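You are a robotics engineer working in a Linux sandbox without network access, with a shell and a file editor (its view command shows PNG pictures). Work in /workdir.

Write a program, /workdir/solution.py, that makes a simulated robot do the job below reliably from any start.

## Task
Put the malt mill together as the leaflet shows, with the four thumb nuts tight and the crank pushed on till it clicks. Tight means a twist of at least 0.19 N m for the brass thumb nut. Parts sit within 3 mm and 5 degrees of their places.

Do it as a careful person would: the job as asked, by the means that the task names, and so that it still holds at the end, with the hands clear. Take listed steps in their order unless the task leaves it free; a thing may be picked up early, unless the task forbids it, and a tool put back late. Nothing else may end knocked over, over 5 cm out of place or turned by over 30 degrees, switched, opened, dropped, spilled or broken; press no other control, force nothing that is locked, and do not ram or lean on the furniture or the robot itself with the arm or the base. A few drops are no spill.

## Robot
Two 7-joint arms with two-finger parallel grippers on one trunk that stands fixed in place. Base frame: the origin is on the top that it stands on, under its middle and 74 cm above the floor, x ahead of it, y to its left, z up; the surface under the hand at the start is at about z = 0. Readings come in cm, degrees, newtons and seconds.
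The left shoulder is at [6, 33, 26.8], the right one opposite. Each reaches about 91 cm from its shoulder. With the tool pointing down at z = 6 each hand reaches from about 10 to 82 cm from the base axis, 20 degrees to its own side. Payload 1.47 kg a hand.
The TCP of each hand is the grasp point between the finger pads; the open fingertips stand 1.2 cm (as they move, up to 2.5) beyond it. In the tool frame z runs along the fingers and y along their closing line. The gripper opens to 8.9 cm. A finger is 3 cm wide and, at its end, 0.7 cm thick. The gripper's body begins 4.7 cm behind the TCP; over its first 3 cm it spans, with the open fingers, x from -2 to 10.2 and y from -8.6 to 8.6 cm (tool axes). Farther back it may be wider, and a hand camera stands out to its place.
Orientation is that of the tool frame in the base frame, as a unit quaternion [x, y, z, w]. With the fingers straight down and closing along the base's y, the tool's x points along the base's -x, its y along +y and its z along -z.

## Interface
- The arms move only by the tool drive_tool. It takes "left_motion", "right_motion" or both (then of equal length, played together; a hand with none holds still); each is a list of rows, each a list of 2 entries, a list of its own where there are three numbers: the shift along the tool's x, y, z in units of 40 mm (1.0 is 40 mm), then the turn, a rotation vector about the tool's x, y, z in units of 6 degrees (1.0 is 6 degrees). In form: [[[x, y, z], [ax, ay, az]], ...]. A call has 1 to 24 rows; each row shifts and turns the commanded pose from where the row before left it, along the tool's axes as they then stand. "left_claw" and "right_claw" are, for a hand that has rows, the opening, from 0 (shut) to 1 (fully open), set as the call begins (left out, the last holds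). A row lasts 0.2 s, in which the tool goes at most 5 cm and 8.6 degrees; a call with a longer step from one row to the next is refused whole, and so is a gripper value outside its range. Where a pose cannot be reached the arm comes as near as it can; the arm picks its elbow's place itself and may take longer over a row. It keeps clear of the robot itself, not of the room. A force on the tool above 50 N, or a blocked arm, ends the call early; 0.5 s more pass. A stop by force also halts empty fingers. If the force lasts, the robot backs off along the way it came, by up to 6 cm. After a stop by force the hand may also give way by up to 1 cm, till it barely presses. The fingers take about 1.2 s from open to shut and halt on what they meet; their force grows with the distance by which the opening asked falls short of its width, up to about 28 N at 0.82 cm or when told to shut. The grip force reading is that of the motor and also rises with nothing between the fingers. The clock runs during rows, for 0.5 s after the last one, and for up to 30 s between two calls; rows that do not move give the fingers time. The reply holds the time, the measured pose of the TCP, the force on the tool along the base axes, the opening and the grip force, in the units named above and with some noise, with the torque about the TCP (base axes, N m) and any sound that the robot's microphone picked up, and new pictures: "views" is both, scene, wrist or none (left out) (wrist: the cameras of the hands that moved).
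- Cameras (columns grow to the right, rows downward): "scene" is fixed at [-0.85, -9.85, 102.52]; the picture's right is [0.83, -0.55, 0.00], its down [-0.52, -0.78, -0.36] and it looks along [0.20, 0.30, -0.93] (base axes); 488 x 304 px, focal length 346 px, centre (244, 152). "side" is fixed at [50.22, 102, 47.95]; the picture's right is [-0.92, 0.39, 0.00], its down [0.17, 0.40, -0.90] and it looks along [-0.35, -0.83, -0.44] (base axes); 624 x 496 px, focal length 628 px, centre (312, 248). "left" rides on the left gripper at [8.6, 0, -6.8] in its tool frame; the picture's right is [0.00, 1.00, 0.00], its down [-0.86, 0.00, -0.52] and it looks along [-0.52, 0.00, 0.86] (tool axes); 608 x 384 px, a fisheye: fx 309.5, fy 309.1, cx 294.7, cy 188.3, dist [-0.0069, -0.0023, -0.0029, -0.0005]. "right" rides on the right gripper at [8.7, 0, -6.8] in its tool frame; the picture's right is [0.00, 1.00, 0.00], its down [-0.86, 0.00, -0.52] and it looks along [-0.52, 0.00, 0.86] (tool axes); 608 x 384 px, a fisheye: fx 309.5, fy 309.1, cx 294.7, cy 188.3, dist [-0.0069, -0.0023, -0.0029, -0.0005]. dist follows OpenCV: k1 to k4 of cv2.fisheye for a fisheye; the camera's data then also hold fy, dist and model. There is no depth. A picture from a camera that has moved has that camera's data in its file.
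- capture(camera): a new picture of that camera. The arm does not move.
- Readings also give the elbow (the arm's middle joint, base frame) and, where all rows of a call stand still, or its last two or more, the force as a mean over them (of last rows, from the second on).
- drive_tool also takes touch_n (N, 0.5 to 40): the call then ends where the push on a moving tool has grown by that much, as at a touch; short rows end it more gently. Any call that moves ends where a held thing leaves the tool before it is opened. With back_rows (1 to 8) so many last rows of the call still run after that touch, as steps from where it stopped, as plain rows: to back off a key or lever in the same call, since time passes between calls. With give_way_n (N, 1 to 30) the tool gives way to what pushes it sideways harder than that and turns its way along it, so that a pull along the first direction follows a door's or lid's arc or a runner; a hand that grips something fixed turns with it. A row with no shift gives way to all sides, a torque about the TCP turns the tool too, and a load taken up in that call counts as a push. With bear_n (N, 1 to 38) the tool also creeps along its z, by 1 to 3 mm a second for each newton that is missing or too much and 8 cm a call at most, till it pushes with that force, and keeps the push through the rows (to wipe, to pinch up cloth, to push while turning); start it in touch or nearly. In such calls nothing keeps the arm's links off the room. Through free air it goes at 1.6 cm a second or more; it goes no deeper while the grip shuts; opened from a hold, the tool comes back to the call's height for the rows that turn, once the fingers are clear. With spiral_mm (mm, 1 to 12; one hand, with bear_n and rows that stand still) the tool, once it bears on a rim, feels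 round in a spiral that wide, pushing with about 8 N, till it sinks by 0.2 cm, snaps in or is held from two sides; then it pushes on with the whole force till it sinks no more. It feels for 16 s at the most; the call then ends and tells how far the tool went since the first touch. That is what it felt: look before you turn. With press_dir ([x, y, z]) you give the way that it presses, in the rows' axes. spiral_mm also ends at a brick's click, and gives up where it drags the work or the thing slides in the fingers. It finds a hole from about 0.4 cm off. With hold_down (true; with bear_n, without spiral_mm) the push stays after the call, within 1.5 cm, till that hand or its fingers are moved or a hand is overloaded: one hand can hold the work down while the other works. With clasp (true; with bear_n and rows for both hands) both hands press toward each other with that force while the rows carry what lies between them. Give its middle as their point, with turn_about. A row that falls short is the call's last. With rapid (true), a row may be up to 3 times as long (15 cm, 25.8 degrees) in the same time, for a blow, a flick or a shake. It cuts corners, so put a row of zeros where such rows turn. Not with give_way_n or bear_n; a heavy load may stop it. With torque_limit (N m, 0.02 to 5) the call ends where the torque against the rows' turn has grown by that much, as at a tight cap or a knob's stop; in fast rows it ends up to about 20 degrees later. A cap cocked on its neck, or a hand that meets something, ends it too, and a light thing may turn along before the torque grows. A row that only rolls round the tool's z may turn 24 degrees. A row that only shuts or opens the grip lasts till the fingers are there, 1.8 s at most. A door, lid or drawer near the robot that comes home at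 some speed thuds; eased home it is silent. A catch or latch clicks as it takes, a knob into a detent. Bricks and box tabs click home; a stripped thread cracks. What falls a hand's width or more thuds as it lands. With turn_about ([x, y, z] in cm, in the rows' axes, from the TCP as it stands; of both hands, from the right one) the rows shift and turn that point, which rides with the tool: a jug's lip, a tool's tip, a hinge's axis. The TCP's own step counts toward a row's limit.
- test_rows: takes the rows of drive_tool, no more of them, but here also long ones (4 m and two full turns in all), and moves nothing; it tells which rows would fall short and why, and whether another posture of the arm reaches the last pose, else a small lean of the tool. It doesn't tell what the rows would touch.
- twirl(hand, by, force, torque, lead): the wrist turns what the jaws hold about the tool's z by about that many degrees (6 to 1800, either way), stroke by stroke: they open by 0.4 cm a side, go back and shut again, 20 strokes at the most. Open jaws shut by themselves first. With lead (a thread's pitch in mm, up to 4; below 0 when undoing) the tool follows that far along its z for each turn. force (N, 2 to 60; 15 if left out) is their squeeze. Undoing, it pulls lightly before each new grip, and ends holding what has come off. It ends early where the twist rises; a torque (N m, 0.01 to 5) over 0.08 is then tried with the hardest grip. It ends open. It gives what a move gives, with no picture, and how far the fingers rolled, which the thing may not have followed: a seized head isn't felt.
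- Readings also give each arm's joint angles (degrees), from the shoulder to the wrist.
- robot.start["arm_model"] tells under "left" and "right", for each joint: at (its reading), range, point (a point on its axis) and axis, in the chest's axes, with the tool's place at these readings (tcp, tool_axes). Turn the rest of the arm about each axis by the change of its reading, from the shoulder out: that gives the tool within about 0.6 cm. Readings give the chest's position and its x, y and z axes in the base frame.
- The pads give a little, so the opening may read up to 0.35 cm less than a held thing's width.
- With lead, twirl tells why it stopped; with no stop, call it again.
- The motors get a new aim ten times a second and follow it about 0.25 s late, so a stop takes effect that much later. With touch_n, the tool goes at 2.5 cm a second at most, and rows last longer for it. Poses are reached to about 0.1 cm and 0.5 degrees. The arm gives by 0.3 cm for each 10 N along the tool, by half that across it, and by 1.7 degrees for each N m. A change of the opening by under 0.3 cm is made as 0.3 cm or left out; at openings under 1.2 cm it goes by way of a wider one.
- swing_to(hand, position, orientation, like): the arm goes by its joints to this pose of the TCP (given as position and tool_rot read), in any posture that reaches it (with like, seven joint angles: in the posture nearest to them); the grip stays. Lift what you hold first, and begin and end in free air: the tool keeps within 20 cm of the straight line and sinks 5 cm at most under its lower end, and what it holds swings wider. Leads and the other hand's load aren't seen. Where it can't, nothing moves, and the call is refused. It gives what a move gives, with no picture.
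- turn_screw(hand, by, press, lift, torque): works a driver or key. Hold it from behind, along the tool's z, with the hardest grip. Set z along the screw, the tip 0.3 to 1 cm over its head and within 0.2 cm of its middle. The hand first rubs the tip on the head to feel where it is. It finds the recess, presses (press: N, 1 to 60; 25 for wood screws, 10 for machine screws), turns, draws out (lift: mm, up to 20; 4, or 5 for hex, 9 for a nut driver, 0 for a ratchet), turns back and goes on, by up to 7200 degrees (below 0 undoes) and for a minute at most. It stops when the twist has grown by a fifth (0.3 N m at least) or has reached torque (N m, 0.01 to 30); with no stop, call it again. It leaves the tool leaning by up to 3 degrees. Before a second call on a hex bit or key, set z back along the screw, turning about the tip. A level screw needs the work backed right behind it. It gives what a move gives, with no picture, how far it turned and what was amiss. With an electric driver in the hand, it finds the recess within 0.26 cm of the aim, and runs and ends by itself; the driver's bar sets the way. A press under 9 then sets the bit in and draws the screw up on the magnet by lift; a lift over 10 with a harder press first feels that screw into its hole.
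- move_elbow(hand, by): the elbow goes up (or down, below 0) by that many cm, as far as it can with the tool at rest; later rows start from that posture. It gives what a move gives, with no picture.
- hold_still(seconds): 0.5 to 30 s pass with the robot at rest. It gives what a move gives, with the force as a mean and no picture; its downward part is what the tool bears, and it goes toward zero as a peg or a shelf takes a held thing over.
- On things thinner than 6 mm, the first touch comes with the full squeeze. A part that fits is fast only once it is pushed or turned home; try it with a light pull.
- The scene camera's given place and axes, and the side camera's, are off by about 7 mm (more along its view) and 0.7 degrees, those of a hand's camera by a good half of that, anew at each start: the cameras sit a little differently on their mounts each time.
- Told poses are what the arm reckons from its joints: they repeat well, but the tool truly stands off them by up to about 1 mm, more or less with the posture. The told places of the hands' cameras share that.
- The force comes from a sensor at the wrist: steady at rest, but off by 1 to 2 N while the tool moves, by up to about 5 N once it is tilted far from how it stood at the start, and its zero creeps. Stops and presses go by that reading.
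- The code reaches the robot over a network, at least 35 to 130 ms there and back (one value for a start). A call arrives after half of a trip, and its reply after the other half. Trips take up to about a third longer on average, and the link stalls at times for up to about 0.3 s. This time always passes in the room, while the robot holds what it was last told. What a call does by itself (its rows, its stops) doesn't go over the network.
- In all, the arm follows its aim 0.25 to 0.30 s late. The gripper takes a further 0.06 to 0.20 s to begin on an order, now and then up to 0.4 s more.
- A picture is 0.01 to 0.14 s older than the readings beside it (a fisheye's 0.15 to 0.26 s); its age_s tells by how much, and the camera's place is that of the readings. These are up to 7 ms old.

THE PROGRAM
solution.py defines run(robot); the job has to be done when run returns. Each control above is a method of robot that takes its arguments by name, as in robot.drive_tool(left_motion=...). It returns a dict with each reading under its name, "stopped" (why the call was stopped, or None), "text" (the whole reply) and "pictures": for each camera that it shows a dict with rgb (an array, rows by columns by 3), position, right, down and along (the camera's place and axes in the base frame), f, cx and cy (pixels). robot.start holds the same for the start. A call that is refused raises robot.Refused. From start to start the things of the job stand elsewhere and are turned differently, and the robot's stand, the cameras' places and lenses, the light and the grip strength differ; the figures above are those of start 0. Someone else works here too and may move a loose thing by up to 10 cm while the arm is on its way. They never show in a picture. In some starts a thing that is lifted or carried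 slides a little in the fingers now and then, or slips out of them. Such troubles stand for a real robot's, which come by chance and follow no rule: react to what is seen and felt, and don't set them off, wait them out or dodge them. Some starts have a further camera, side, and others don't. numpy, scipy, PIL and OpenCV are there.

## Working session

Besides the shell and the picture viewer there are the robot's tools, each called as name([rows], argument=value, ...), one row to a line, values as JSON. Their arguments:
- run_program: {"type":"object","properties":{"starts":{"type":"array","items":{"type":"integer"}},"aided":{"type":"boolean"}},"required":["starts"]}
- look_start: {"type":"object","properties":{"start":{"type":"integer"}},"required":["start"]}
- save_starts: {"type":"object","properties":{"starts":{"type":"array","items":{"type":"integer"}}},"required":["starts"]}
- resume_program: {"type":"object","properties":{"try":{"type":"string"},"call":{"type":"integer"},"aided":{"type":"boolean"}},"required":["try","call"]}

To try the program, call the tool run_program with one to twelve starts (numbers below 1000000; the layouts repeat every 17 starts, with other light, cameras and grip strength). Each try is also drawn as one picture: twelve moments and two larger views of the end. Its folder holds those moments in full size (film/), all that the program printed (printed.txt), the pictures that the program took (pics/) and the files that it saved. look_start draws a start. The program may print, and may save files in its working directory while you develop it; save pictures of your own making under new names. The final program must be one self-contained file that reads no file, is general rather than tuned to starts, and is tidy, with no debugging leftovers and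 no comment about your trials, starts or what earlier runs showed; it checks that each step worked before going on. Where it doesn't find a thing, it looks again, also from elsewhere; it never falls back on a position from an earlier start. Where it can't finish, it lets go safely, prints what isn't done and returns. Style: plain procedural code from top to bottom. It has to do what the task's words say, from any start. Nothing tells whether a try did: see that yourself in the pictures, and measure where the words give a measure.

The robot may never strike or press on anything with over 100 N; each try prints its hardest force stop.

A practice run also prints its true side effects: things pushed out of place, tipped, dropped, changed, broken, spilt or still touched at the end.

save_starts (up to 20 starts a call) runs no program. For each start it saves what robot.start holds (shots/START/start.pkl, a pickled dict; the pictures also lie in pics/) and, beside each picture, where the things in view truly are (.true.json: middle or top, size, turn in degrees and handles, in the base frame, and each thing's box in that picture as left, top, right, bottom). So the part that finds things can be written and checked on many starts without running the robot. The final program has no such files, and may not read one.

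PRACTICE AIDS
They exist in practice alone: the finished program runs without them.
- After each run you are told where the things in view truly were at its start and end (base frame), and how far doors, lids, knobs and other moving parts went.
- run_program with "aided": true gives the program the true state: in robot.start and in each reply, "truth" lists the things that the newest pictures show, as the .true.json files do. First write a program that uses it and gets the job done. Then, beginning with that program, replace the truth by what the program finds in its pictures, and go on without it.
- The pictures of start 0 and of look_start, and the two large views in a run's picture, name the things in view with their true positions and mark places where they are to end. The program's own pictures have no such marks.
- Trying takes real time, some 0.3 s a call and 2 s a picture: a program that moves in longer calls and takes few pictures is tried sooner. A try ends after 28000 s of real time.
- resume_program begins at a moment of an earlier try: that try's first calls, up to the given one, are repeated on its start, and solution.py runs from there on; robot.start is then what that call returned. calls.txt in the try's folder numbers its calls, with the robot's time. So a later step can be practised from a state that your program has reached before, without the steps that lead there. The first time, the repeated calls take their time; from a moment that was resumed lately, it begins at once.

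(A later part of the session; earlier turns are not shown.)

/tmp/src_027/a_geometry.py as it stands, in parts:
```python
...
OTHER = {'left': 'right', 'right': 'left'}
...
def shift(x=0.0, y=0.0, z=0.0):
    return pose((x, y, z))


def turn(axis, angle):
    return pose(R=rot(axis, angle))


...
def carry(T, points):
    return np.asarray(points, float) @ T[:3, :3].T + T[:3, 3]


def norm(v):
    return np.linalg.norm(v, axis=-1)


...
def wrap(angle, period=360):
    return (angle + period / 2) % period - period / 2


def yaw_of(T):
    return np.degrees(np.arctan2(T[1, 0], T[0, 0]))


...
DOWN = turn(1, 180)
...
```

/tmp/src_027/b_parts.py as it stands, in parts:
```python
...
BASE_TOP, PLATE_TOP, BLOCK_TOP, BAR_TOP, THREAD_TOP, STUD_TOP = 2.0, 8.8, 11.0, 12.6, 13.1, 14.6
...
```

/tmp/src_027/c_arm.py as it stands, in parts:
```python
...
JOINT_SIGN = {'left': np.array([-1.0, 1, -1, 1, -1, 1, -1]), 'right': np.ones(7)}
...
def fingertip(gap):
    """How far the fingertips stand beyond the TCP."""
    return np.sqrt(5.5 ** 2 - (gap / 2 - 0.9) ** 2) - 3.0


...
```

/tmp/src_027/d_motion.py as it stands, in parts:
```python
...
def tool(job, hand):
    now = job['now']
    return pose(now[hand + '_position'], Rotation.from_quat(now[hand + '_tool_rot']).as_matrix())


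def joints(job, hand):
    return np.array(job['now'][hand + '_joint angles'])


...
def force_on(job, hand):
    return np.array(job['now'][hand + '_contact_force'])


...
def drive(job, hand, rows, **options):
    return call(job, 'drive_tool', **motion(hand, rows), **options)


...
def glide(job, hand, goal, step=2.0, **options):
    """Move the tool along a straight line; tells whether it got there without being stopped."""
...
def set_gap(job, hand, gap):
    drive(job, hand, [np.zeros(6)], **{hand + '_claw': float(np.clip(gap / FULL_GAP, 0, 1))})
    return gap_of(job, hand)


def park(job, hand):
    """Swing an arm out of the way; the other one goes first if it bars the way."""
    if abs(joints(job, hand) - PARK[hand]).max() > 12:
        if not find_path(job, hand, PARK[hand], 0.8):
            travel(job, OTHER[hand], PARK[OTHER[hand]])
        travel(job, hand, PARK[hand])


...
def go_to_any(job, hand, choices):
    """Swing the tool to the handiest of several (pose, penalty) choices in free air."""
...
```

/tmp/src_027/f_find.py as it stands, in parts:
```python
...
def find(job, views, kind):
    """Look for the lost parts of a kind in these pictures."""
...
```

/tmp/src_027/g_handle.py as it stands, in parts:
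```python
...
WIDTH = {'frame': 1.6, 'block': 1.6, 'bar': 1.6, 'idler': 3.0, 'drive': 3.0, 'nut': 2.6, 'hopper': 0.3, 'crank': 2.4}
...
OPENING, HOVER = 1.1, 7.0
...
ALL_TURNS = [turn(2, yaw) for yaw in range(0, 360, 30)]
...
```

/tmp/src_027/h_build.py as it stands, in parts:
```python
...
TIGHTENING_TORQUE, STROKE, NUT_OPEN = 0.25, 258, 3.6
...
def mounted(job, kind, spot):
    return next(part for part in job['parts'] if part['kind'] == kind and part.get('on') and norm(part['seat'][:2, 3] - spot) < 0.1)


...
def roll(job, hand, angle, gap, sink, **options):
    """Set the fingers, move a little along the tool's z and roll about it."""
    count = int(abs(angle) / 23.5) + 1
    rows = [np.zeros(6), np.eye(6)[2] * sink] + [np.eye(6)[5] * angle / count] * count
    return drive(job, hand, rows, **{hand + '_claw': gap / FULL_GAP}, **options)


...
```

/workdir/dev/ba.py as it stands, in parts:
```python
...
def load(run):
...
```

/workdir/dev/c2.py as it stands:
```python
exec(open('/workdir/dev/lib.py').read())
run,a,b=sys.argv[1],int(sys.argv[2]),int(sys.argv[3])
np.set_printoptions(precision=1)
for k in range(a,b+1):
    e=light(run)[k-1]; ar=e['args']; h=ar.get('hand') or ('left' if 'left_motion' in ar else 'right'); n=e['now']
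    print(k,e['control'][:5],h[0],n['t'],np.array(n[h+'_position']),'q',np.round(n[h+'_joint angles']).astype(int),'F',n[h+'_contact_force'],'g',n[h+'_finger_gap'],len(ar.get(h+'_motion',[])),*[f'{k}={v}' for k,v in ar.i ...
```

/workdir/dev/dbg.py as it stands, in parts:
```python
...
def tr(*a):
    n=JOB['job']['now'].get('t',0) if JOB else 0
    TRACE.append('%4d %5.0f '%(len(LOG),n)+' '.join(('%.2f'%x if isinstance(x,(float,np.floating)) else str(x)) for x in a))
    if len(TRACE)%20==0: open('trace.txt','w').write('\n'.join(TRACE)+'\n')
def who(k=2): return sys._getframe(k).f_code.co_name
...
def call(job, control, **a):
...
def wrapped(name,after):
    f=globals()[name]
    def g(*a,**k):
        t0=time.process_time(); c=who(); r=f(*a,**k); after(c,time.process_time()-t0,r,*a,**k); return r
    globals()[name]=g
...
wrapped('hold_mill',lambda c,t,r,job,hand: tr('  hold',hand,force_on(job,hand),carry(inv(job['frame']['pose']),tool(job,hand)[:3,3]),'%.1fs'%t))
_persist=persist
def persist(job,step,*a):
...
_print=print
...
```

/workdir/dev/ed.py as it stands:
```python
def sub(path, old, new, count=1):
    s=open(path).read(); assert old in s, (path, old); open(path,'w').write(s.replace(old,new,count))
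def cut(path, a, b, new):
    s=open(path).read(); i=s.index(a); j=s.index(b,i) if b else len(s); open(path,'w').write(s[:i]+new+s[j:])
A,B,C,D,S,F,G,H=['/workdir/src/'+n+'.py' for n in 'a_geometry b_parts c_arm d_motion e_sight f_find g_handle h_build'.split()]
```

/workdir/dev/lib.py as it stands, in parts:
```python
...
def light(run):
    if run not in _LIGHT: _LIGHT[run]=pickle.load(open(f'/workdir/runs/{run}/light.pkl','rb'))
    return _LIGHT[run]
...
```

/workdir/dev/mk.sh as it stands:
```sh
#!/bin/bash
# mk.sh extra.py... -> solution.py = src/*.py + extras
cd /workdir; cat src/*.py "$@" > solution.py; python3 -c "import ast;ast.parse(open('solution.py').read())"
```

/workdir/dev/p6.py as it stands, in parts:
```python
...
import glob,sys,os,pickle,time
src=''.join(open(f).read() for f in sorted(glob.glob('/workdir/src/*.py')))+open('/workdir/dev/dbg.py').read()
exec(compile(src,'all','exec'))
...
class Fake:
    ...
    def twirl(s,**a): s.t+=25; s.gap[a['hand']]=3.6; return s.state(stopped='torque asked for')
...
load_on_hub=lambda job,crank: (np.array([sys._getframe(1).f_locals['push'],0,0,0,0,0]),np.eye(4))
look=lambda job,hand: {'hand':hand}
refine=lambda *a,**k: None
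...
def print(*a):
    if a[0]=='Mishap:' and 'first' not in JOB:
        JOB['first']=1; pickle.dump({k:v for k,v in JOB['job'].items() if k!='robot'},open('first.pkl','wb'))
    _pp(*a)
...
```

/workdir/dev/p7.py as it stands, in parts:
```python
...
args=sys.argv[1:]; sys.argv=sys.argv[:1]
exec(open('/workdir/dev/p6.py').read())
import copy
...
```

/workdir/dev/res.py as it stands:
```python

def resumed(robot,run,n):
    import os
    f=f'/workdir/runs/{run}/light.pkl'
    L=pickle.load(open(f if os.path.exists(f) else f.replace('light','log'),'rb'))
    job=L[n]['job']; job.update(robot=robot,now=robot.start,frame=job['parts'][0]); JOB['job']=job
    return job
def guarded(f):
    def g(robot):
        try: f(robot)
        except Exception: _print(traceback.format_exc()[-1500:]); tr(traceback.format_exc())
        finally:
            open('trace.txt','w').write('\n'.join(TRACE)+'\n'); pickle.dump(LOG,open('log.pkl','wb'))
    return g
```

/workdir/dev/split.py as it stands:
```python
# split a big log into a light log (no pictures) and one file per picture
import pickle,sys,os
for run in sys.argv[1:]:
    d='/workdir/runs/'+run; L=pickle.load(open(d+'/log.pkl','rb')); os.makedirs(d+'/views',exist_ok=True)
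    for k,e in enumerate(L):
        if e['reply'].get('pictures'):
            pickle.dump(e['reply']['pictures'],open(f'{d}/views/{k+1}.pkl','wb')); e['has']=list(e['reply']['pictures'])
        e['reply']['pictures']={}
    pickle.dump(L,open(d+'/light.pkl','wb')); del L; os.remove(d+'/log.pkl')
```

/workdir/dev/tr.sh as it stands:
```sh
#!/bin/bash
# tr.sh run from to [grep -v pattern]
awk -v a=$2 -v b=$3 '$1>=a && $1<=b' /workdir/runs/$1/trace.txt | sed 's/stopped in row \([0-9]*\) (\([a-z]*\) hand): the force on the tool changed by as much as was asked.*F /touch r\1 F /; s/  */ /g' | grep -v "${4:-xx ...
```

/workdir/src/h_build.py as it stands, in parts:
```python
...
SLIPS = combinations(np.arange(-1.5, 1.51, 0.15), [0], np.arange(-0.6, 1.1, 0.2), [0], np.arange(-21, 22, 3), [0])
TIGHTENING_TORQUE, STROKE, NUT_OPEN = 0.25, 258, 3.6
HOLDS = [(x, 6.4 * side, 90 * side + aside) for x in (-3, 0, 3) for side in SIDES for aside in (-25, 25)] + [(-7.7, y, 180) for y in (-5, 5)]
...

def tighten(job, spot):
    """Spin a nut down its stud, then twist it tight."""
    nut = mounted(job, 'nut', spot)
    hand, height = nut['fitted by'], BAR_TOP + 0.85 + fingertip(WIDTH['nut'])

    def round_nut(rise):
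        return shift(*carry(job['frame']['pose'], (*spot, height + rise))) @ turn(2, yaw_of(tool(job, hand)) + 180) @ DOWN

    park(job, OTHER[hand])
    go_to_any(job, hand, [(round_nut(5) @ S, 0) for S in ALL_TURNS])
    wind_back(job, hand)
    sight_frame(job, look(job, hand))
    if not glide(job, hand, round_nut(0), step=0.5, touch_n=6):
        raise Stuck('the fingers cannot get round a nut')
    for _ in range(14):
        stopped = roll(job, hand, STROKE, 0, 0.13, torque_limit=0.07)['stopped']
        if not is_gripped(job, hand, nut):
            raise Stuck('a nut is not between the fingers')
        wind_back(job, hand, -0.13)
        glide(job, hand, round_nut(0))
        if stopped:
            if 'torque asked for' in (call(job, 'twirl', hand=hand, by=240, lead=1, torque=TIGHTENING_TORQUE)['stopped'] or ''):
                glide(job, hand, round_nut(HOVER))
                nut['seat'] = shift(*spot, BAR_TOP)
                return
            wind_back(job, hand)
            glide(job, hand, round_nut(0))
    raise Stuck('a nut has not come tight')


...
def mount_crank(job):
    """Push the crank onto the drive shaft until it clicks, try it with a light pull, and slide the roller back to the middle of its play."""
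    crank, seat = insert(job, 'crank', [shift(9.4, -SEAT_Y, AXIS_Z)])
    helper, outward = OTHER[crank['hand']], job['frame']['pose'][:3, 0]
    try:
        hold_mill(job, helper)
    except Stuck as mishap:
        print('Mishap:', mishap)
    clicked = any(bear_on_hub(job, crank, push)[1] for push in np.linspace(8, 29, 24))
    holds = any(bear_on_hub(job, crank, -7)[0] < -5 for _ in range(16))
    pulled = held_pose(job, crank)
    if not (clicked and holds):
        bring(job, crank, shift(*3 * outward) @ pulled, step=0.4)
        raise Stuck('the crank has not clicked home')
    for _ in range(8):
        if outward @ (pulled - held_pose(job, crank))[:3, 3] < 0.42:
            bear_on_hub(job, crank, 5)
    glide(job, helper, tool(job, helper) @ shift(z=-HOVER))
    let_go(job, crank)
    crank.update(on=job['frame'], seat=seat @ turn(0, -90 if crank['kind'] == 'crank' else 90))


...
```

```bash
cd /workdir; python3 dev/split.py 027_start{219,220,206,207,221,209,210,211}; dev/tr.sh 027_start210 218 236; python3 dev/c2.py 027_start210 222 228 | cut -c1-200; for r in 207 220; do echo == $r; grep -E "mount_part nut|torque asked|STEP tighten" runs/027_start$r/trace.txt | grep -v "STEP mount" | sed 's/  */ /g; s/stopped in row.*hand): //' | cut -c1-200; done
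```

```text
 220 367 match take bar 0.80 172 [18.73 51.34 -0.08] -163.3
 222 370 took bar left 1.61 27.60
 225 374 STOP stopped (left hand): the held thing left the tool; the commanded pose is now the measured one F [-1.6, 1.6, -0.5] T [-0.16, -0.13, 0.06]
 225 374 text: heard: thud
 225 374 PRINT Mishap: the left arm was stopped on its way
 228 379 identify 1 bar 0.92 [23.06 51.44 -0.05] 178 5.4s
 232 392 identify 2 bar 0.81 [23.14 51.44 -0.12] -2 7.1s
 232 392 plan plan_from bar [23.14 51.44] ('left', 17, 'pitch 15', array([31.1, 8.7])) 0.3s
 236 404 match take bar 0.91 220 [23.14 51.31 -0.13] 177.9
222 drive l 370.5 [18.5 52.   3.2] q [-44 -14 -22 168   9  36  34] F [0.0, -0.1, 0.8] g 1.61 1 left_claw=0.0 
223 drive l 372.0 [17.9 53.8  9.9] q [-49 -26 -20 163   2  54  39] F [-0.3, -0.1, -0.7] g 1.61 4 
224 swing l 373.1 [17.9 53.7 15.9] q [-50 -34 -18 157   0  67  42] F [-0.4, -0.1, -0.5] g 1.61 0 
225 swing l 374.4 [25.7 50.  17.3] q [-34 -31 -14 153   3  68  46] F [-1.6, 1.6, -0.5] g 0.0 0 stopped (left hand): the held thing left the tool; the comma
226 drive l 375.3 [25.6 50.1 17.3] q [-34 -31 -14 153   3  68  46] F [-0.2, 0.4, 0.3] g 0.0 1 left_claw=0.0 
227 swing l 378.4 [29.9 49.4 25. ] q [-47 -22  18 133  -4  85 149] F [0.1, 0.3, 0.2] g 0.0 0 
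228 drive l 379.2 [29.9 49.5 25. ] q [-47 -22  18 133  -4  85 149] F [0.2, 0.2, 0.4] g 0.0 1 views=wrist 
== 207
 283 471 match mount_part nut 0.66 61 off [ -6.06 -4.81 13.37 0.36 0.2 -60.02]
 303 500 match mount_part nut 0.73 61 off [ 5.97 4.78 13.27 0.4 0.41 -90.08]
 326 534 match mount_part nut 0.83 60 off [ 6.03 -4.88 13.24 1.02 -0.05 179.96]
 434 742 match mount_part nut 0.70 61 off [ -6.04 4.84 13.2 0.27 0.32 -60.02]
 434 742 STEP tighten (-6.0, -4.8)
 466 842 STOP the twist at the wrist rose to the torque asked for F [-0.3, -0.4, 0.5] T [0.05, -0.04, 0.0]
 467 844 STEP tighten (6.0, 4.8)
 499 945 STOP the twist at the wrist rose to the torque asked for F [-0.1, -0.7, 0.7] T [0.09, 0.0, 0.0]
 500 947 STEP tighten (6.0, -4.8)
 534 1060 STOP the twist at the wrist rose to the torque asked for F [0.0, -0.5, -0.4] T [0.07, 0.0, -0.02]
 535 1061 STEP tighten (-6.0, 4.8)
 569 1167 STOP the twist at the wrist rose to the torque asked for F [-0.3, -0.5, 1.1] T [0.06, -0.03, 0.0]
== 220
 213 360 match mount_part nut 0.74 61 off [ -6.04 -4.95 13.23 0.7 0.74 -30.03]
 235 392 match mount_part nut 0.78 60 off [ 6. 4.83 13.21 -0.91 -0.6 -120. ]
 282 446 match mount_part nut 0.74 61 off [ 6.04 -4.86 13.13 -0.52 0.09 -150. ]
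 327 505 match mount_part nut 0.83 61 off [ -6.01 4.75 13.16 -0.29 -0. -120.02]
 327 505 STEP tighten (-6.0, -4.8)
 360 613 STOP the twist at the wrist rose to the torque asked for F [0.1, 0.0, 0.1] T [0.0, 0.04, 0.0]
 361 614 STEP tighten (6.0, 4.8)
 395 720 STOP the twist at the wrist rose to the torque asked for F [-0.3, 0.6, 0.1] T [-0.1, -0.04, -0.03]
 396 722 STEP tighten (6.0, -4.8)
 428 818 STOP the twist at the wrist rose to the torque asked for F [0.3, 0.7, -0.3] T [-0.1, 0.05, -0.03]
 429 820 STEP tighten (-6.0, 4.8)
 461 921 STOP the twist at the wrist rose to the torque asked for F [0.2, 0.6, -0.1] T [-0.09, 0.03, -0.03]
```

```bash
cd /workdir && python3 - <<'EOF'
exec(open('/workdir/dev/ed.py').read())
sub(H,'[:3, 3] < 0.42:','[:3, 3] < 0.3:')
EOF
cat > dev/r6.py <<'EOF'
@guarded
def run(robot):
    job=resumed(robot,'027_start220',462)
    for k,spot in enumerate([(-6.0,-4.8),(6.0,4.8),(6.0,-4.8),(-6.0,4.8)]):
        nut = mounted(job, 'nut', spot)
        hand, height = nut['fitted by'], BAR_TOP + 0.85 + fingertip(WIDTH['nut'])
        def round_nut(rise):
            return shift(*carry(job['frame']['pose'], (*spot, height + rise))) @ turn(2, yaw_of(tool(job, hand)) + 180) @ DOWN
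        park(job, OTHER[hand])
        go_to_any(job, hand, [(round_nut(5) @ S, 0) for S in ALL_TURNS])
        roll(job, hand, 0.1-joints(job, hand)[6] * JOINT_SIGN[hand][6], NUT_OPEN, 0)
        glide(job, hand, round_nut(0), step=0.5, touch_n=6)
        set_gap(job,hand,0)
        r=drive(job,hand,[np.zeros(6)]*3); t0=r[hand+'_ft_torque'][2]; y0=yaw_of(tool(job,hand))
        sign=-1 if k<3 else 1; out=[]
        for i in range(16):
            r=drive(job,hand,[np.eye(6)[5]*sign*(1.0 if i<8 else 4)]+[np.zeros(6)]*3)
            out.append('%.1f:%.2f'%(wrap(yaw_of(tool(job,hand))-y0),r[hand+'_ft_torque'][2]-t0))
            if sign>0 and abs(r[hand+'_ft_torque'][2]-t0)>0.32: break
        _print(spot,hand,sign,' '.join(out))
        set_gap(job,hand,NUT_OPEN); glide(job,hand,round_nut(HOVER))
EOF
dev/mk.sh dev/dbg.py dev/res.py dev/r6.py; sed -n 460,463p runs/027_start220/calls.txt
```

```text
460 908.2 s drive_tool
461 921.0 s twirl
462 922.4 s drive_tool
463 923.9 s drive_tool
```

resume_program(try="027_start220", call=462)

```text
start 220: the program ran to its end; ended at 1062 s after 95 calls; force stops 0; side effects: none; picture: runs/028_start220/film.png
truly, at the start (base frame, cm): mill frame middle [30.1, 23.4, 7.3], turned 13.0 degrees; bronze bearing block middle [8.7, 16.4, 1.1], turned -89.0 degrees; black bearing bar middle [47.3, 30.8, 1.4], turned 178.0 degrees; bronze bearing block middle [27.9, 46.7, 1.1], turned -9.0 degrees; black bearing bar middle [31.3, 36.5, 1.4], turned -90.0 degrees; long drive roller middle [21.0, -9.9, 2.2], turned 172.0 degrees; short idler roller middle [28.1, -9.7, 2.2], turned 172.0 degrees; grain hopper middle [39.6, 52.7, 5.0], turned -96.0 degrees; brass thumb nut middle [32.4, 8.2, 0.9], turned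 25.0 degrees; brass thumb nut middle [5.3, 10.3, 0.9], turned -70.0 degrees; brass thumb nut middle [8.7, 22.9, 0.9], turned -58.0 degrees; brass thumb nut middle [26.8, 7.5, 0.9], turned 27.0 degrees; red handled crank middle [42.4, 5.1, 1.2], turned 18.0 degrees; mill leaflet middle [60.1, 10.4, 13.3], turned -89.0 degrees; yellow bung middle [20.7, 68.5, 1.6], turned 90.0 degrees; red bung middle [20.7, 75.5, 1.6], turned 90.0 degrees
truly, at the end (base frame, cm): mill frame middle [32.2, 22.0, 7.3], turned -79.0 degrees; bronze bearing block middle [31.1, 27.8, 9.9], turned 101.0 degrees; black bearing bar middle [31.1, 27.9, 12.4], turned -79.0 degrees; bronze bearing block middle [33.4, 16.1, 9.9], turned -79.0 degrees; black bearing bar middle [33.4, 16.1, 12.4], turned -79.0 degrees; long drive roller middle [30.9, 20.6, 11.0], turned 11.0 degrees; short idler roller middle [33.8, 22.4, 11.0], turned -169.0 degrees; grain hopper middle [39.6, 52.7, 5.0], turned -96.0 degrees; brass thumb nut middle [28.7, 15.1, 13.4], turned 42.0 degrees; brass thumb nut middle [26.3, 26.9, 13.5], turned -70.0 degrees; brass thumb nut middle [35.7, 28.8, 13.4], turned -47.0 degrees; brass thumb nut middle [38.1, 17.0, 13.5], turned 55.0 degrees; red handled crank middle [42.4, 5.1, 1.2], turned 18.0 degrees; mill leaflet middle [60.1, 10.4, 13.3], turned -89.0 degrees; roller cradle middle [24.6, -9.2, 1.2], turned -98.0 degrees; red banded airlock middle [42.2, 68.5, 5.5], turned 90.0 degrees
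(-6.0, -4.8) right -1 0.9:-0.10 1.6:-0.13 2.9:-0.10 3.8:-0.10 4.8:-0.10 5.8:-0.07 7.0:-0.07 8.0:-0.09 12.1:-0.05 16.0:-0.05 19.8:-0.04 24.0:-0.04 28.2:-0.04 32.0:-0.03 36.0:-0.04 40.0:-0.04
(6.0, 4.8) left -1 0.7:-0.10 1.6:-0.16 2.5:-0.11 3.7:-0.14 4.5:-0.11 5.7:-0.11 6.6:-0.10 7.6:-0.10 11.6:-0.06 15.8:-0.07 19.8:-0.07 23.6:-0.08 27.9:-0.06 32.0:-0.06 35.8:-0.06 40.0:-0.05
(6.0, -4.8) left -1 1.0:-0.08 1.8:-0.11 2.9:-0.23 3.7:-0.19 4.8:-0.09 5.7:-0.18 6.8:-0.17 7.8:-0.17 11.8:-0.09 15.8:-0.20 19.7:-0.27 23.6:-0.21 28.1:-0.16 32.0:-0.17 36.0:-0.15 39.9:-0.14
(-6.0, 4.8) left 1 -0.6:0.14 -1.7:0.19 -2.4:0.22 -3.6:0.23 -4.5:0.17 -5.6:0.13 -6.7:0.15 -7.5:0.19 -11.7:0.18 -15.5:0.21 -19.7:0.03 -23.9:0.07 -28.0:0.06 -32.1:0.02 -35.9:-0.01 -39.9:0.09
```

```bash
cd /workdir
ls shots/0 shots/0/pics | head -20; python3 - <<'EOF'
import json,glob,pickle
f=sorted(glob.glob('/workdir/shots/0/pics/*.true.json'))[0]
d=json.load(open(f)); print(f); 
d=d if isinstance(d,list) else list(d.values())[0]
print([x for x in d if 'nut' in json.dumps(x)][:1])
L=pickle.load(open('/workdir/runs/027_start220/light.pkl','rb'))
for k in (359,394,427,460):
    print(k+1,L[k]['args'],L[k]['reply']['t']-L[k-1]['reply']['t'],{a:b for a,b in L[k]['reply'].items() if not a.startswith(('left_','right_','chest','text'))}); 
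print(L[460]['reply']['text'])
EOF
dev/tr.sh 027_start220 340 361 | grep -v path
```

```text
shots/0:
pics
start.pkl

shots/0/pics:
000_left.json
000_left.png
000_left.true.json
000_right.json
000_right.png
000_right.true.json
000_scene.json
000_scene.png
000_scene.true.json
000_side.json
000_side.png
000_side.true.json
/workdir/shots/0/pics/000_left.true.json
 342 549 roll 258 F [-2.6, -2.5, 2.8] T [-0.02, 0.25, 0.02] q7 117.70 z 15.98 gap 2.48
 345 558 roll 258 F [-3.0, -3.7, 1.7] T [0.01, 0.16, 0.02] q7 117.00 z 15.83 gap 2.48
 348 568 roll 258 F [-3.2, 0.3, 1.7] T [-0.09, 0.22, 0.01] q7 117.20 z 16.01 gap 2.48
 351 578 roll 258 F [-4.1, 0.6, 0.2] T [0.15, 0.14, 0.0] q7 118.20 z 15.86 gap 2.48
 354 587 roll 258 F [-2.5, -1.1, 0.7] T [-0.01, 0.19, 0.0] q7 117.90 z 15.93 gap 2.48
 357 595 STOP stopped in row 9 (right hand): the torque grew by the amount asked; the commanded pose is now the measured one F [-0.9, -0.3, 0.4] T [0.02, -0.09, -0.04]
 357 595 roll 258 F [-0.9, -0.3, 0.4] T [0.02, -0.09, -0.04] q7 -15.60 z 15.92 gap 2.48
 360 613 STOP the twist at the wrist rose to the torque asked for F [0.1, 0.0, 0.1] T [0.0, 0.04, 0.0]
 360 613 text: fingers rolled: 40.0
 360 613 text: strokes: 2
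 361 614 STEP tighten (6.0, 4.8)Traceback (most recent call last):
  File "<stdin>", line 5, in <module>
TypeError: 'float' object is not iterable
```

```bash
cd /workdir && python3 - <<'EOF'
import json,glob,pickle
d=json.load(open('/workdir/shots/0/pics/000_scene.true.json')); s=json.dumps(d); i=s.find('thumb nut'); print(s[:300],'...',s[i-30:i+300])
L=pickle.load(open('/workdir/runs/027_start220/light.pkl','rb'))
for k in (359,394,427,460):
    print(k+1,L[k]['args'],L[k]['reply']['t']-L[k-1]['reply']['t'],{a:b for a,b in L[k]['reply'].items() if not a.startswith(('left_','right_','chest','text'))}); 
EOF
for r in runs/02[67]_start*; do echo $r $(grep -h "fingers rolled\|strokes" $r/trace.txt | awk '{print $NF}'); done;  dev/tr.sh 027_start220 380 395 | grep -v path;  dev/tr.sh 027_start220 415 428 | grep -v path
```

```text
{"time_s": 0.0, "things": [{"name": "mill frame", "centre": [33.3, 16.6, 7.3], "size": [17.0, 15.0, 14.6], "yaw": 94.0, "tilt": 0, "foot_top_z": [0.0, 14.6], "box": [255, 104, 325, 181]}, {"name": "bronze bearing block", "centre": [20.6, 33.4, 1.1], "size": [1.6, 12.4, 2.2], "yaw": -56.0, "tilt": 0, ... 2, 269, 73]}, {"name": "brass thumb nut", "centre": [5.9, -7.8, 0.9], "size": [2.6, 2.5, 1.7], "yaw": 116.0, "tilt": 0, "foot_top_z": [0.0, 1.7], "box": [258, 259, 267, 269]}, {"name": "brass thumb nut", "centre": [10.0, 16.8, 0.9], "size": [2.6, 2.5, 1.7], "yaw": -28.0, "tilt": 0, "foot_top_z": [0.0, 1.7], "box": [223, 181, 232
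360 {'hand': 'right', 'by': 240, 'lead': 1, 'torque': 0.25} 14.199999999999932 {'stopped': 'the twist at the wrist rose to the torque asked for', 't': 612.8, 'fingers rolled': 40.0, 'strokes': 2, 'pictures': {}}
395 {'hand': 'left', 'by': 240, 'lead': 1, 'torque': 0.25} 13.5 {'stopped': 'the twist at the wrist rose to the torque asked for', 't': 720.5, 'fingers rolled': 27.0, 'strokes': 2, 'pictures': {}}
428 {'hand': 'left', 'by': 240, 'lead': 1, 'torque': 0.25} 12.5 {'stopped': 'the twist at the wrist rose to the torque asked for', 't': 818.3, 'fingers rolled': 10.0, 'strokes': 2, 'pictures': {}}
461 {'hand': 'left', 'by': 240, 'lead': 1, 'torque': 0.25} 12.799999999999955 {'stopped': 'the twist at the wrist rose to the torque asked for', 't': 921.0, 'fingers rolled': 10.0, 'strokes': 2, 'pictures': {}}
runs/026_start213 37.0 2 20.0 2 240.0 2 10.0 2 41.0 2
runs/026_start216 240.0 2 53.0 2 20.0 2 1.0 2 240.0 2 240.0 2 240.0 2 31.0 2
runs/026_start217 20.0 2 37.0 2 31.0 2 45.0 2
runs/026_start218 10.0 2 21.0 2 31.0 2 240.0 2 11.0 2
runs/027_start206 20.0 2 1.0 2 10.0 2 26.0 2
runs/027_start207 20.0 2 11.0 2 37.0 2 10.0 2
runs/027_start209 21.0 2 31.0 2 66.0 2 27.0 2
runs/027_start210 240.0 2 37.0 2 240.0 2 27.0 2 240.0 2 10.0 2 240.0 2 112.0 3
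runs/027_start211 11.0 2 27.0 2 21.0 2 39.0 2
runs/027_start219 240.0 2 38.0 2 41.0 2 10.0 2 37.0 2
runs/027_start220 40.0 2 27.0 2 10.0 2 10.0 2
runs/027_start221 9.0 2 20.0 2 20.0 2 40.0 2
 380 669 roll 258 F [-1.7, 3.4, 3.3] T [-0.11, 0.05, 0.01] q7 -117.60 z 15.89 gap 2.51
 383 678 roll 258 F [-1.7, 3.6, 3.2] T [-0.11, 0.01, 0.0] q7 -117.60 z 15.87 gap 2.48
 386 687 roll 258 F [-1.5, 0.8, 3.1] T [0.02, 0.0, 0.0] q7 -117.40 z 15.89 gap 2.48
 389 696 roll 258 F [-4.4, 1.2, 3.8] T [-0.15, -0.05, 0.0] q7 -118.30 z 15.94 gap 2.48
 392 704 STOP stopped in row 8 (left hand): the torque grew by the amount asked; the commanded pose is now the measured one F [-0.5, 0.5, 0.4] T [-0.08, 0.01, -0.08]
 392 704 roll 258 F [-0.5, 0.5, 0.4] T [-0.08, 0.01, -0.08] q7 30.00 z 15.93 gap 2.48
 395 720 STOP the twist at the wrist rose to the torque asked for F [-0.3, 0.6, 0.1] T [-0.1, -0.04, -0.03]
 395 720 text: fingers rolled: 27.0
 395 720 text: strokes: 2
 416 777 roll 258 F [1.0, 1.1, -0.2] T [0.08, 0.03, -0.03] q7 -118.00 z 15.93 gap 2.48
 419 786 roll 258 F [-0.8, 4.0, 1.0] T [-0.13, 0.09, 0.0] q7 -118.40 z 15.92 gap 2.48
 422 795 roll 258 F [-1.2, 0.5, 0.4] T [-0.13, -0.07, -0.05] q7 -117.90 z 15.84 gap 2.48
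 425 802 STOP stopped in row 8 (left hand): the torque grew by the amount asked; the commanded pose is now the measured one F [-0.4, 1.5, 0.2] T [-0.14, -0.04, -0.04]
 425 802 roll 258 F [-0.4, 1.5, 0.2] T [-0.14, -0.04, -0.04] q7 9.70 z 15.90 gap 2.48
 428 818 STOP the twist at the wrist rose to the torque asked for F [0.3, 0.7, -0.3] T [-0.1, 0.05, -0.03]
 428 818 text: fingers rolled: 10.0
 428 818 text: strokes: 2
```

```bash
cd /workdir && cat > dev/r6.py <<'EOF'
@guarded
def run(robot):
    job=resumed(robot,'027_start220',462)
    for k,spot in enumerate([(-6.0,-4.8),(6.0,4.8),(6.0,-4.8),(-6.0,4.8)]):
        nut = mounted(job, 'nut', spot)
        hand, height = nut['fitted by'], BAR_TOP + 0.85 + fingertip(WIDTH['nut'])
        def round_nut(rise):
            return shift(*carry(job['frame']['pose'], (*spot, height + rise))) @ turn(2, yaw_of(tool(job, hand)) + 180) @ DOWN
        def yaw(r=None):
            r=r or drive(job,hand,[np.zeros(6)],views='wrist'); T=r['truth']; T=T['things'] if isinstance(T,dict) else T
            p=carry(job['frame']['pose'],(*spot,13.4)); c=[t for t in T if 'nut' in t['name'] and norm(np.array(t['centre'])-p)<1]
            return c[0]['yaw'] if c else np.nan
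        park(job, OTHER[hand])
        go_to_any(job, hand, [(round_nut(5) @ S, 0) for S in ALL_TURNS])
        roll(job, hand, 0.1-joints(job, hand)[6] * JOINT_SIGN[hand][6], NUT_OPEN, 0)
        glide(job, hand, round_nut(0), step=0.5, touch_n=6)
        out=['start %.0f'%yaw()]
        if k in (0,2):
            for tq in (0.19,0.25,0.3,0.35,0.4,0.5,0.6,0.8):
                r=call(job,'twirl',hand=hand,by=120,lead=1,torque=tq)
                out.append('| %.2f: rolled %s %s %s yaw %.0f'%(tq,r['fingers rolled'],(r['stopped'] or '-')[:30],r.get('heard',''),yaw()))
                if 'crack' in r['text']: break
                roll(job, hand, 0.1-joints(job, hand)[6] * JOINT_SIGN[hand][6], NUT_OPEN, 0); glide(job, hand, round_nut(0))
        else:
            for sign,n,d in ((-1,1,70),(1,22,4.5)):
                set_gap(job,hand,0); y0=yaw_of(tool(job,hand))
                for i in range(n):
                    r=drive(job,hand,[np.eye(6)[5]*sign*d/(1+(d>20)*9)]*(1+(d>20)*9),views='wrist')
                    out.append('%.0f/%.0f:%.2f'%(wrap(yaw_of(tool(job,hand))-y0),yaw(r),r[hand+'_ft_torque'][2]))
                set_gap(job,hand,NUT_OPEN); glide(job, hand, round_nut(0))
        _print(spot,hand,' '.join(out))
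        set_gap(job,hand,NUT_OPEN); glide(job,hand,round_nut(HOVER))
EOF
dev/mk.sh dev/dbg.py dev/res.py dev/r6.py
```

```text
(no output)
```

resume_program(try="027_start220", call=462, aided=true)

```text
start 220: the program ran to its end; ended at 1254 s after 149 calls; force stops 0; side effects: none; picture: runs/029_start220/film.png
truly, at the start (base frame, cm): mill frame middle [30.1, 23.4, 7.3], turned 13.0 degrees; bronze bearing block middle [8.7, 16.4, 1.1], turned -89.0 degrees; black bearing bar middle [47.3, 30.8, 1.4], turned 178.0 degrees; bronze bearing block middle [27.9, 46.7, 1.1], turned -9.0 degrees; black bearing bar middle [31.3, 36.5, 1.4], turned -90.0 degrees; long drive roller middle [21.0, -9.9, 2.2], turned 172.0 degrees; short idler roller middle [28.1, -9.7, 2.2], turned 172.0 degrees; grain hopper middle [39.6, 52.7, 5.0], turned -96.0 degrees; brass thumb nut middle [32.4, 8.2, 0.9], turned 25.0 degrees; brass thumb nut middle [5.3, 10.3, 0.9], turned -70.0 degrees; brass thumb nut middle [8.7, 22.9, 0.9], turned -58.0 degrees; brass thumb nut middle [26.8, 7.5, 0.9], turned 27.0 degrees; red handled crank middle [42.4, 5.1, 1.2], turned 18.0 degrees; mill leaflet middle [60.1, 10.4, 13.3], turned -89.0 degrees; yellow bung middle [20.7, 68.5, 1.6], turned 90.0 degrees; red bung middle [20.7, 75.5, 1.6], turned 90.0 degrees
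truly, at the end (base frame, cm): mill frame middle [32.2, 22.0, 7.3], turned -79.0 degrees; bronze bearing block middle [31.1, 27.8, 9.9], turned 101.0 degrees; black bearing bar middle [31.1, 27.9, 12.4], turned -79.0 degrees; bronze bearing block middle [33.4, 16.1, 9.9], turned -79.0 degrees; black bearing bar middle [33.4, 16.1, 12.4], turned -79.0 degrees; long drive roller middle [30.9, 20.6, 11.0], turned 11.0 degrees; short idler roller middle [33.8, 22.4, 11.0], turned -169.0 degrees; grain hopper middle [39.6, 52.7, 5.0], turned -96.0 degrees; brass thumb nut middle [28.7, 15.1, 13.4], turned 3.0 degrees; brass thumb nut middle [26.3, 26.9, 13.4], turned -122.0 degrees; brass thumb nut middle [35.7, 28.8, 13.4], turned -46.0 degrees; brass thumb nut middle [38.1, 17.0, 13.4], turned 9.0 degrees; red handled crank middle [42.4, 5.1, 1.2], turned 18.0 degrees; mill leaflet middle [60.1, 10.4, 13.3], turned -89.0 degrees; roller cradle middle [24.6, -9.2, 1.2], turned -98.0 degrees; red banded airlock middle [42.2, 68.5, 5.5], turned 90.0 degrees
(-6.0, -4.8) right start -109 | 0.19: rolled 11.0 the twist at the wrist rose to  yaw -116 | 0.25: rolled 17.0 the twist at the wrist rose to  yaw -118 | 0.30: rolled 21.0 the twist at the wrist rose to  yaw -119 | 0.35: rolled 120.0 -  yaw -119 | 0.40: rolled 120.0 -  yaw -120 | 0.50: rolled 120.0 -  yaw -121 | 0.60: rolled 120.0 -  yaw -121 | 0.80: rolled 120.0 -  yaw -122
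(6.0, 4.8) left start 15 70/85:-0.04 -4/81:0.01 -9/77:0.01 -13/73:0.00 -18/68:0.01 -22/64:0.00 -27/59:0.01 -31/55:0.02 -36/51:0.01 -40/46:0.00 -45/42:0.04 -49/38:0.05 -54/33:0.06 -58/29:0.10 -63/25:0.09 -67/21:0.20 -71/18:0.13 -76/14:0.25 -80/11:0.36 -85/10:0.30 -90/10:0.28 -94/10:0.19 -99/9:0.10
(6.0, -4.8) left start 15 | 0.19: rolled 1.0 the twist at the wrist rose to  yaw 25 | 0.25: rolled 27.0 the twist at the wrist rose to  yaw 14 | 0.30: rolled 29.0 the twist at the wrist rose to  yaw 8 | 0.35: rolled 120.0 -  yaw 6 | 0.40: rolled 120.0 -  yaw 5 | 0.50: rolled 120.0 -  yaw 5 | 0.60: rolled 120.0 -  yaw 4 | 0.80: rolled 120.0 -  yaw 4
(-6.0, 4.8) left start -42 70/25:-0.05 -4/21:0.02 -9/17:0.02 -13/12:0.00 -18/8:0.02 -22/3:0.03 -27/-1:0.02 -31/-5:0.02 -36/-10:0.03 -40/-14:0.05 -45/-19:0.07 -49/-23:0.07 -54/-28:0.13 -58/-32:0.17 -62/-36:0.21 -67/-39:0.18 -71/-43:0.31 -76/-45:0.37 -80/-45:0.30 -85/-45:0.25 -90/-45:0.18 -94/-46:0.14 -99/-46:0.10
```

```bash
cd /workdir
for r in 027_start210 026_start216 027_start219 026_start213; do echo == $r; grep -E " roll |STEP tighten|rolled|STOP.*torque" runs/$r/trace.txt | awk '/STEP/{printf "\n%s %s: ",$5,$6} / roll /{gsub(/[][,]/,""); printf "%s ",$12} /STOP.*grew/{printf "S"} /rolled/{printf "[tw %s] ",$NF}'; echo; grep -h "took nut" runs/$r/trace.txt | awk '{printf "%s %s %s; ",$5,$6,$7}'; echo; done
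```

```text
== 027_start210

(-6.0, -4.8): 0.02 0.01 0.03 0.03 0.0 0.02 S0.0 [tw 240.0] S-0.05 [tw 37.0] 
(6.0, 4.8): 0.02 0.01 0.02 0.03 0.02 S0.03 [tw 240.0] 0.0 S-0.07 [tw 27.0] 
(6.0, -4.8): 0.02 0.01 0.01 0.03 0.02 -0.01 S0.02 [tw 240.0] S-0.03 [tw 10.0] 
(-6.0, 4.8): S0.0 [tw 240.0] 0.02 0.02 0.03 0.03 0.03 0.02 S-0.02 [tw 112.0] 
right 2.55 28.00; right 2.59 27.90; right 2.59 27.90; right 2.52 28.20; left 2.55 28.10; 
== 026_start216

(-6.0, -4.8): S-0.02 [tw 240.0] 0.0 -0.01 0.01 0.0 0.0 -0.04 -0.04 S-0.02 [tw 53.0] 
(6.0, 4.8): 0.0 0.01 0.01 0.0 0.0 0.01 0.01 -0.04 S-0.02 [tw 20.0] 
(6.0, -4.8): 0.01 0.02 -0.01 0.01 0.02 0.02 0.02 -0.02 S-0.07 [tw 1.0] 
(-6.0, 4.8): 0.01 S-0.02 [tw 240.0] 0.0 S-0.01 [tw 240.0] 0.0 -0.01 S-0.04 [tw 240.0] S-0.1 [tw 31.0] 
right 2.59 27.70; right 2.51 27.40; left 2.51 27.40; left 2.48 27.00; right 2.57 27.70; 
== 027_start219

(-6.0, -4.8): -0.01 S0.0 [tw 240.0] 0.01 0.02 0.01 0.01 -0.03 S-0.09 [tw 38.0] 
(6.0, 4.8): 0.02 0.0 0.02 0.01 0.0 0.0 -0.02 -0.02 S-0.06 [tw 41.0] 
(6.0, -4.8): -0.01 0.01 0.01 0.01 0.01 0.01 0.01 0.01 S-0.13 [tw 10.0] 
(-6.0, 4.8): 0.01 0.01 0.0 -0.01 -0.01 0.0 0.0 0.0 S-0.04 [tw 37.0] 
right 2.55 27.90; right 2.55 27.90; right 2.52 27.70; left 2.59 28.20; left 2.59 27.80; left 2.52 27.60; left 2.59 27.50; 
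== 026_start213

(-6.0, -4.8): 0.03 0.03 0.02 0.02 0.02 0.02 0.01 0.02 S-0.06 [tw 37.0] 
(6.0, 4.8): 0.03 0.03 0.03 0.0 0.03 0.0 0.01 0.01 S-0.06 [tw 20.0] 
(6.0, -4.8): 0.03 0.01 0.01 S0.0 [tw 240.0] 0.02 -0.03 0.01 0.02 S-0.05 [tw 10.0] 
(-6.0, 4.8): 0.02 0.01 0.02 0.02 0.01 0.02 0.02 0.03 S-0.03 [tw 41.0] 
right 2.48 28.40; right 2.56 27.80; right 2.52 28.20; left 2.59 27.80; 
```

```bash
cd /workdir && cat > /tmp/e.py <<'EOF'
exec(open('/workdir/dev/ed.py').read())
sub(H,"TIGHTENING_TORQUE, STROKE, NUT_OPEN = 0.25, 258, 3.6","LEAST_TWIST, MOST_TWIST, STROKE, NUT_OPEN = 0.26, 0.34, 258, 3.6")
sub(H,'''def tighten(job, spot):''','''def twist_on(job, hand):
    """Grip a nut and turn it on in small steps, till the twist is ample or the pads slide; gives the greatest twist in N m."""
    unloaded, greatest = job['now'][hand + '_ft_torque'][2], 0
    set_gap(job, hand, 0)
    for step in range(18):
        greatest = max(greatest, drive(job, hand, [np.eye(6)[5] * 4])[hand + '_ft_torque'][2] - unloaded)
        if greatest > MOST_TWIST or (step > 5 and greatest < 0.08):
            break
    set_gap(job, hand, NUT_OPEN)
    return greatest


def tighten(job, spot):''')
sub(H,'''            if 'torque asked for' in (call(job, 'twirl', hand=hand, by=240, lead=1, torque=TIGHTENING_TORQUE)['stopped'] or ''):''','''            if twist_on(job, hand) > LEAST_TWIST:''')
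sub(H,"    for _ in range(14):\n        stopped","    for _ in range(20):\n        stopped")
EOF
python3 /tmp/e.py; cat > dev/r6.py <<'EOF'
_drive=drive
def drive(job,hand,rows,**k):
    r=_drive(job,hand,rows,**k)
    if who()=='twist_on': OUT.append('%.2f(%.0f)'%(r[hand+'_ft_torque'][2],norm(force_on(job,hand)[:2])))
    return r
OUT=[]
@guarded
def run(robot):
    job=resumed(robot,'027_start220',462)
    for back in (95,130):
      for k,spot in enumerate([(-6.0,-4.8),(6.0,4.8),(6.0,-4.8),(-6.0,4.8)]):
        nut = mounted(job, 'nut', spot)
        hand, height = nut['fitted by'], BAR_TOP + 0.85 + fingertip(WIDTH['nut'])
        def round_nut(rise):
            return shift(*carry(job['frame']['pose'], (*spot, height + rise))) @ turn(2, yaw_of(tool(job, hand)) + 180) @ DOWN
        def yaw(r=None):
            r=r or drive(job,hand,[np.zeros(6)],views='wrist'); T=r['truth']; T=T['things'] if isinstance(T,dict) else T
            p=carry(job['frame']['pose'],(*spot,13.4)); c=[t for t in T if 'nut' in t['name'] and norm(np.array(t['centre'])-p)<1]
            return c[0]['yaw'] if c else np.nan
        park(job, OTHER[hand])
        go_to_any(job, hand, [(round_nut(5) @ S, 0) for S in ALL_TURNS])
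        roll(job, hand, 80-joints(job, hand)[6] * JOINT_SIGN[hand][6], NUT_OPEN, 0)
        glide(job, hand, round_nut(0), step=0.5, touch_n=6)
        OUT[:]=['start %.0f'%yaw()]
        roll(job,hand,-back,0,0); OUT.append('undone %.0f'%yaw())
        set_gap(job,hand,NUT_OPEN); glide(job,hand,round_nut(HOVER))
        tighten(job,spot)
        _print(spot,hand,' '.join(OUT),'end %.0f'%yaw())
EOF
dev/mk.sh dev/dbg.py dev/res.py dev/r6.py
```

```text
(no output)
```

resume_program(try="027_start220", call=462, aided=true)

```text
start 220: the program ran to its end; ended at 1256 s after 250 calls; force stops 0; side effects: none; picture: runs/030_start220/film.png
truly, at the start (base frame, cm): mill frame middle [30.1, 23.4, 7.3], turned 13.0 degrees; bronze bearing block middle [8.7, 16.4, 1.1], turned -89.0 degrees; black bearing bar middle [47.3, 30.8, 1.4], turned 178.0 degrees; bronze bearing block middle [27.9, 46.7, 1.1], turned -9.0 degrees; black bearing bar middle [31.3, 36.5, 1.4], turned -90.0 degrees; long drive roller middle [21.0, -9.9, 2.2], turned 172.0 degrees; short idler roller middle [28.1, -9.7, 2.2], turned 172.0 degrees; grain hopper middle [39.6, 52.7, 5.0], turned -96.0 degrees; brass thumb nut middle [32.4, 8.2, 0.9], turned 25.0 degrees; brass thumb nut middle [5.3, 10.3, 0.9], turned -70.0 degrees; brass thumb nut middle [8.7, 22.9, 0.9], turned -58.0 degrees; brass thumb nut middle [26.8, 7.5, 0.9], turned 27.0 degrees; red handled crank middle [42.4, 5.1, 1.2], turned 18.0 degrees; mill leaflet middle [60.1, 10.4, 13.3], turned -89.0 degrees; yellow bung middle [20.7, 68.5, 1.6], turned 90.0 degrees; red bung middle [20.7, 75.5, 1.6], turned 90.0 degrees
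truly, at the end (base frame, cm): mill frame middle [32.2, 22.0, 7.3], turned -79.0 degrees; bronze bearing block middle [31.1, 27.8, 9.9], turned 101.0 degrees; black bearing bar middle [31.1, 27.9, 12.4], turned -79.0 degrees; bronze bearing block middle [33.4, 16.2, 9.9], turned -79.0 degrees; black bearing bar middle [33.4, 16.1, 12.4], turned -79.0 degrees; long drive roller middle [30.9, 20.6, 11.0], turned 11.0 degrees; short idler roller middle [33.8, 22.4, 11.0], turned -169.0 degrees; grain hopper middle [39.6, 52.7, 5.0], turned -96.0 degrees; brass thumb nut middle [28.7, 15.1, 13.4], turned 8.0 degrees; brass thumb nut middle [26.3, 26.9, 13.4], turned -119.0 degrees; brass thumb nut middle [35.7, 28.8, 13.4], turned -47.0 degrees; brass thumb nut middle [38.1, 17.0, 13.4], turned 9.0 degrees; red handled crank middle [42.4, 5.1, 1.2], turned 18.0 degrees; mill leaflet middle [60.1, 10.4, 13.3], turned -89.0 degrees; roller cradle middle [24.6, -9.2, 1.2], turned -98.0 degrees; red banded airlock middle [42.2, 68.5, 5.5], turned 90.0 degrees
(-6.0, -4.8) right start -109 undone -13 0.03(0) 0.06(0) 0.09(1) 0.12(3) 0.23(4) 0.25(3) 0.22(3) 0.17(4) 0.11(4) 0.10(4) 0.02(6) 0.16(5) 0.27(6) 0.33(6) 0.41(6) end -118
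(6.0, 4.8) left start 15 undone 105 0.02(0) 0.04(0) 0.07(1) 0.04(0) 0.08(2) 0.10(3) 0.15(3) 0.16(4) 0.22(3) 0.25(3) 0.36(3) end 9
(6.0, -4.8) left start 15 undone 110 0.08(1) -0.01(1) 0.17(0) 0.23(1) 0.28(1) 0.34(1) end 10
(-6.0, 4.8) left start -42 undone 44 -0.02(1) 0.06(0) 0.08(1) 0.13(3) 0.14(0) 0.20(3) 0.30(3) 0.37(3) end -44
(-6.0, -4.8) right start -118 undone -13 0.07(1) 0.09(1) 0.09(1) 0.13(1) 0.18(0) 0.29(1) 0.30(1) 0.26(1) 0.23(1) 0.18(3) 0.15(4) 0.11(3) 0.06(3) 0.03(4) 0.27(4) 0.35(3) end -119
(6.0, 4.8) left start 9 undone 139 0.02(1) 0.05(2) 0.04(0) 0.04(3) 0.09(3) 0.12(3) 0.14(4) 0.22(3) 0.24(4) 0.30(3) 0.35(3) end 9
(6.0, -4.8) left start 10 undone 125 0.07(0) 0.07(0) 0.12(2) 0.11(2) 0.13(2) 0.27(2) 0.27(1) 0.25(1) 0.23(1) 0.19(0) 0.12(0) 0.10(1) 0.01(1) 0.12(1) 0.31(1) 0.33(0) end 8
(-6.0, 4.8) left start -44 undone 78 0.05(3) 0.09(3) 0.10(3) 0.13(2) 0.17(0) 0.22(1) 0.29(0) 0.32(1) 0.39(3) end -47
```

```bash
cd /workdir; python3 - <<'EOF'
exec(open('/workdir/dev/ed.py').read())
sub('/workdir/dev/p6.py',"look=lambda","twist_on=lambda job,hand: 0.35\nlook=lambda")
sub('/workdir/dev/dbg.py',"_persist=persist","wrapped('twist_on',lambda c,t,r,job,hand: tr('  twisted',r))\n_persist=persist")
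EOF
python3 dev/p6.py 3; dev/mk.sh; cat > dev/lint.py <<'EOF'
import ast,collections
src=open('/workdir/solution.py').read(); t=ast.parse(src)
loads=collections.Counter(n.id for n in ast.walk(t) if isinstance(n,ast.Name) and isinstance(n.ctx,ast.Load))
defs=[]
for n in t.body:
    if isinstance(n,(ast.FunctionDef,ast.ClassDef)): defs.append(n.name)
    if isinstance(n,ast.Assign): defs+=[x.id for g in n.targets for x in ast.walk(g) if isinstance(x,ast.Name)]
print('unused',[d for d in defs if not loads[d]],'twice',[d for d,c in collections.Counter(defs).items() if c>1])
for f in [n for n in t.body if isinstance(n,ast.FunctionDef)]:
    st={x.id for x in ast.walk(f) if isinstance(x,ast.Name) and isinstance(x.ctx,ast.Store)}|{a.arg for x in ast.walk(f) if isinstance(x,ast.arguments) for a in x.args}
    ld={x.id for x in ast.walk(f) if isinstance(x,ast.Name) and isinstance(x.ctx,ast.Load)}
    if st-ld-{'_'}: print(f.name,'unused locals',st-ld-{'_'})
    if st&set(defs): print(f.name,'shadows',st&set(defs))
    import builtins
    und=ld-st-set(defs)-set(dir(builtins))-{'np','cv2','itertools','Rotation','ConvexHull'}-{x.name for x in ast.walk(f) if isinstance(x,(ast.FunctionDef,ast.ExceptHandler))}-{a.arg for x in ast.walk(f) if isinstance(x,ast.arguments) for a in (x.vararg,x.kwarg) if a}
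    if und: print(f.name,'UNDEFINED',und)
print('long lines',collections.Counter(len(l)//10*10 for l in src.split('\n') if len(l)>=130), len(src.split('\n')))
EOF
python3 dev/lint.py
```

```text
#326 The mill is put together.
layout 3 sim 530 real 87 takes 15 fake 0 frame [27. 15.] -60
unused ['box_edges', 'force_on', 'run'] twice []
distance_to shadows {'flat'}
crank_shape shadows {'grip'}
tilted shadows {'lowest'}
robot_balls shadows {'tool_balls'}
find_path shadows {'sample'}
guesses shadows {'spots'}
slanted_grips unused locals {'name'}
slanted_grips shadows {'spots'}
hold_mill shadows {'roll'}
long lines Counter({130: 41, 140: 16, 150: 4, 160: 1, 170: 1}) 1972
```

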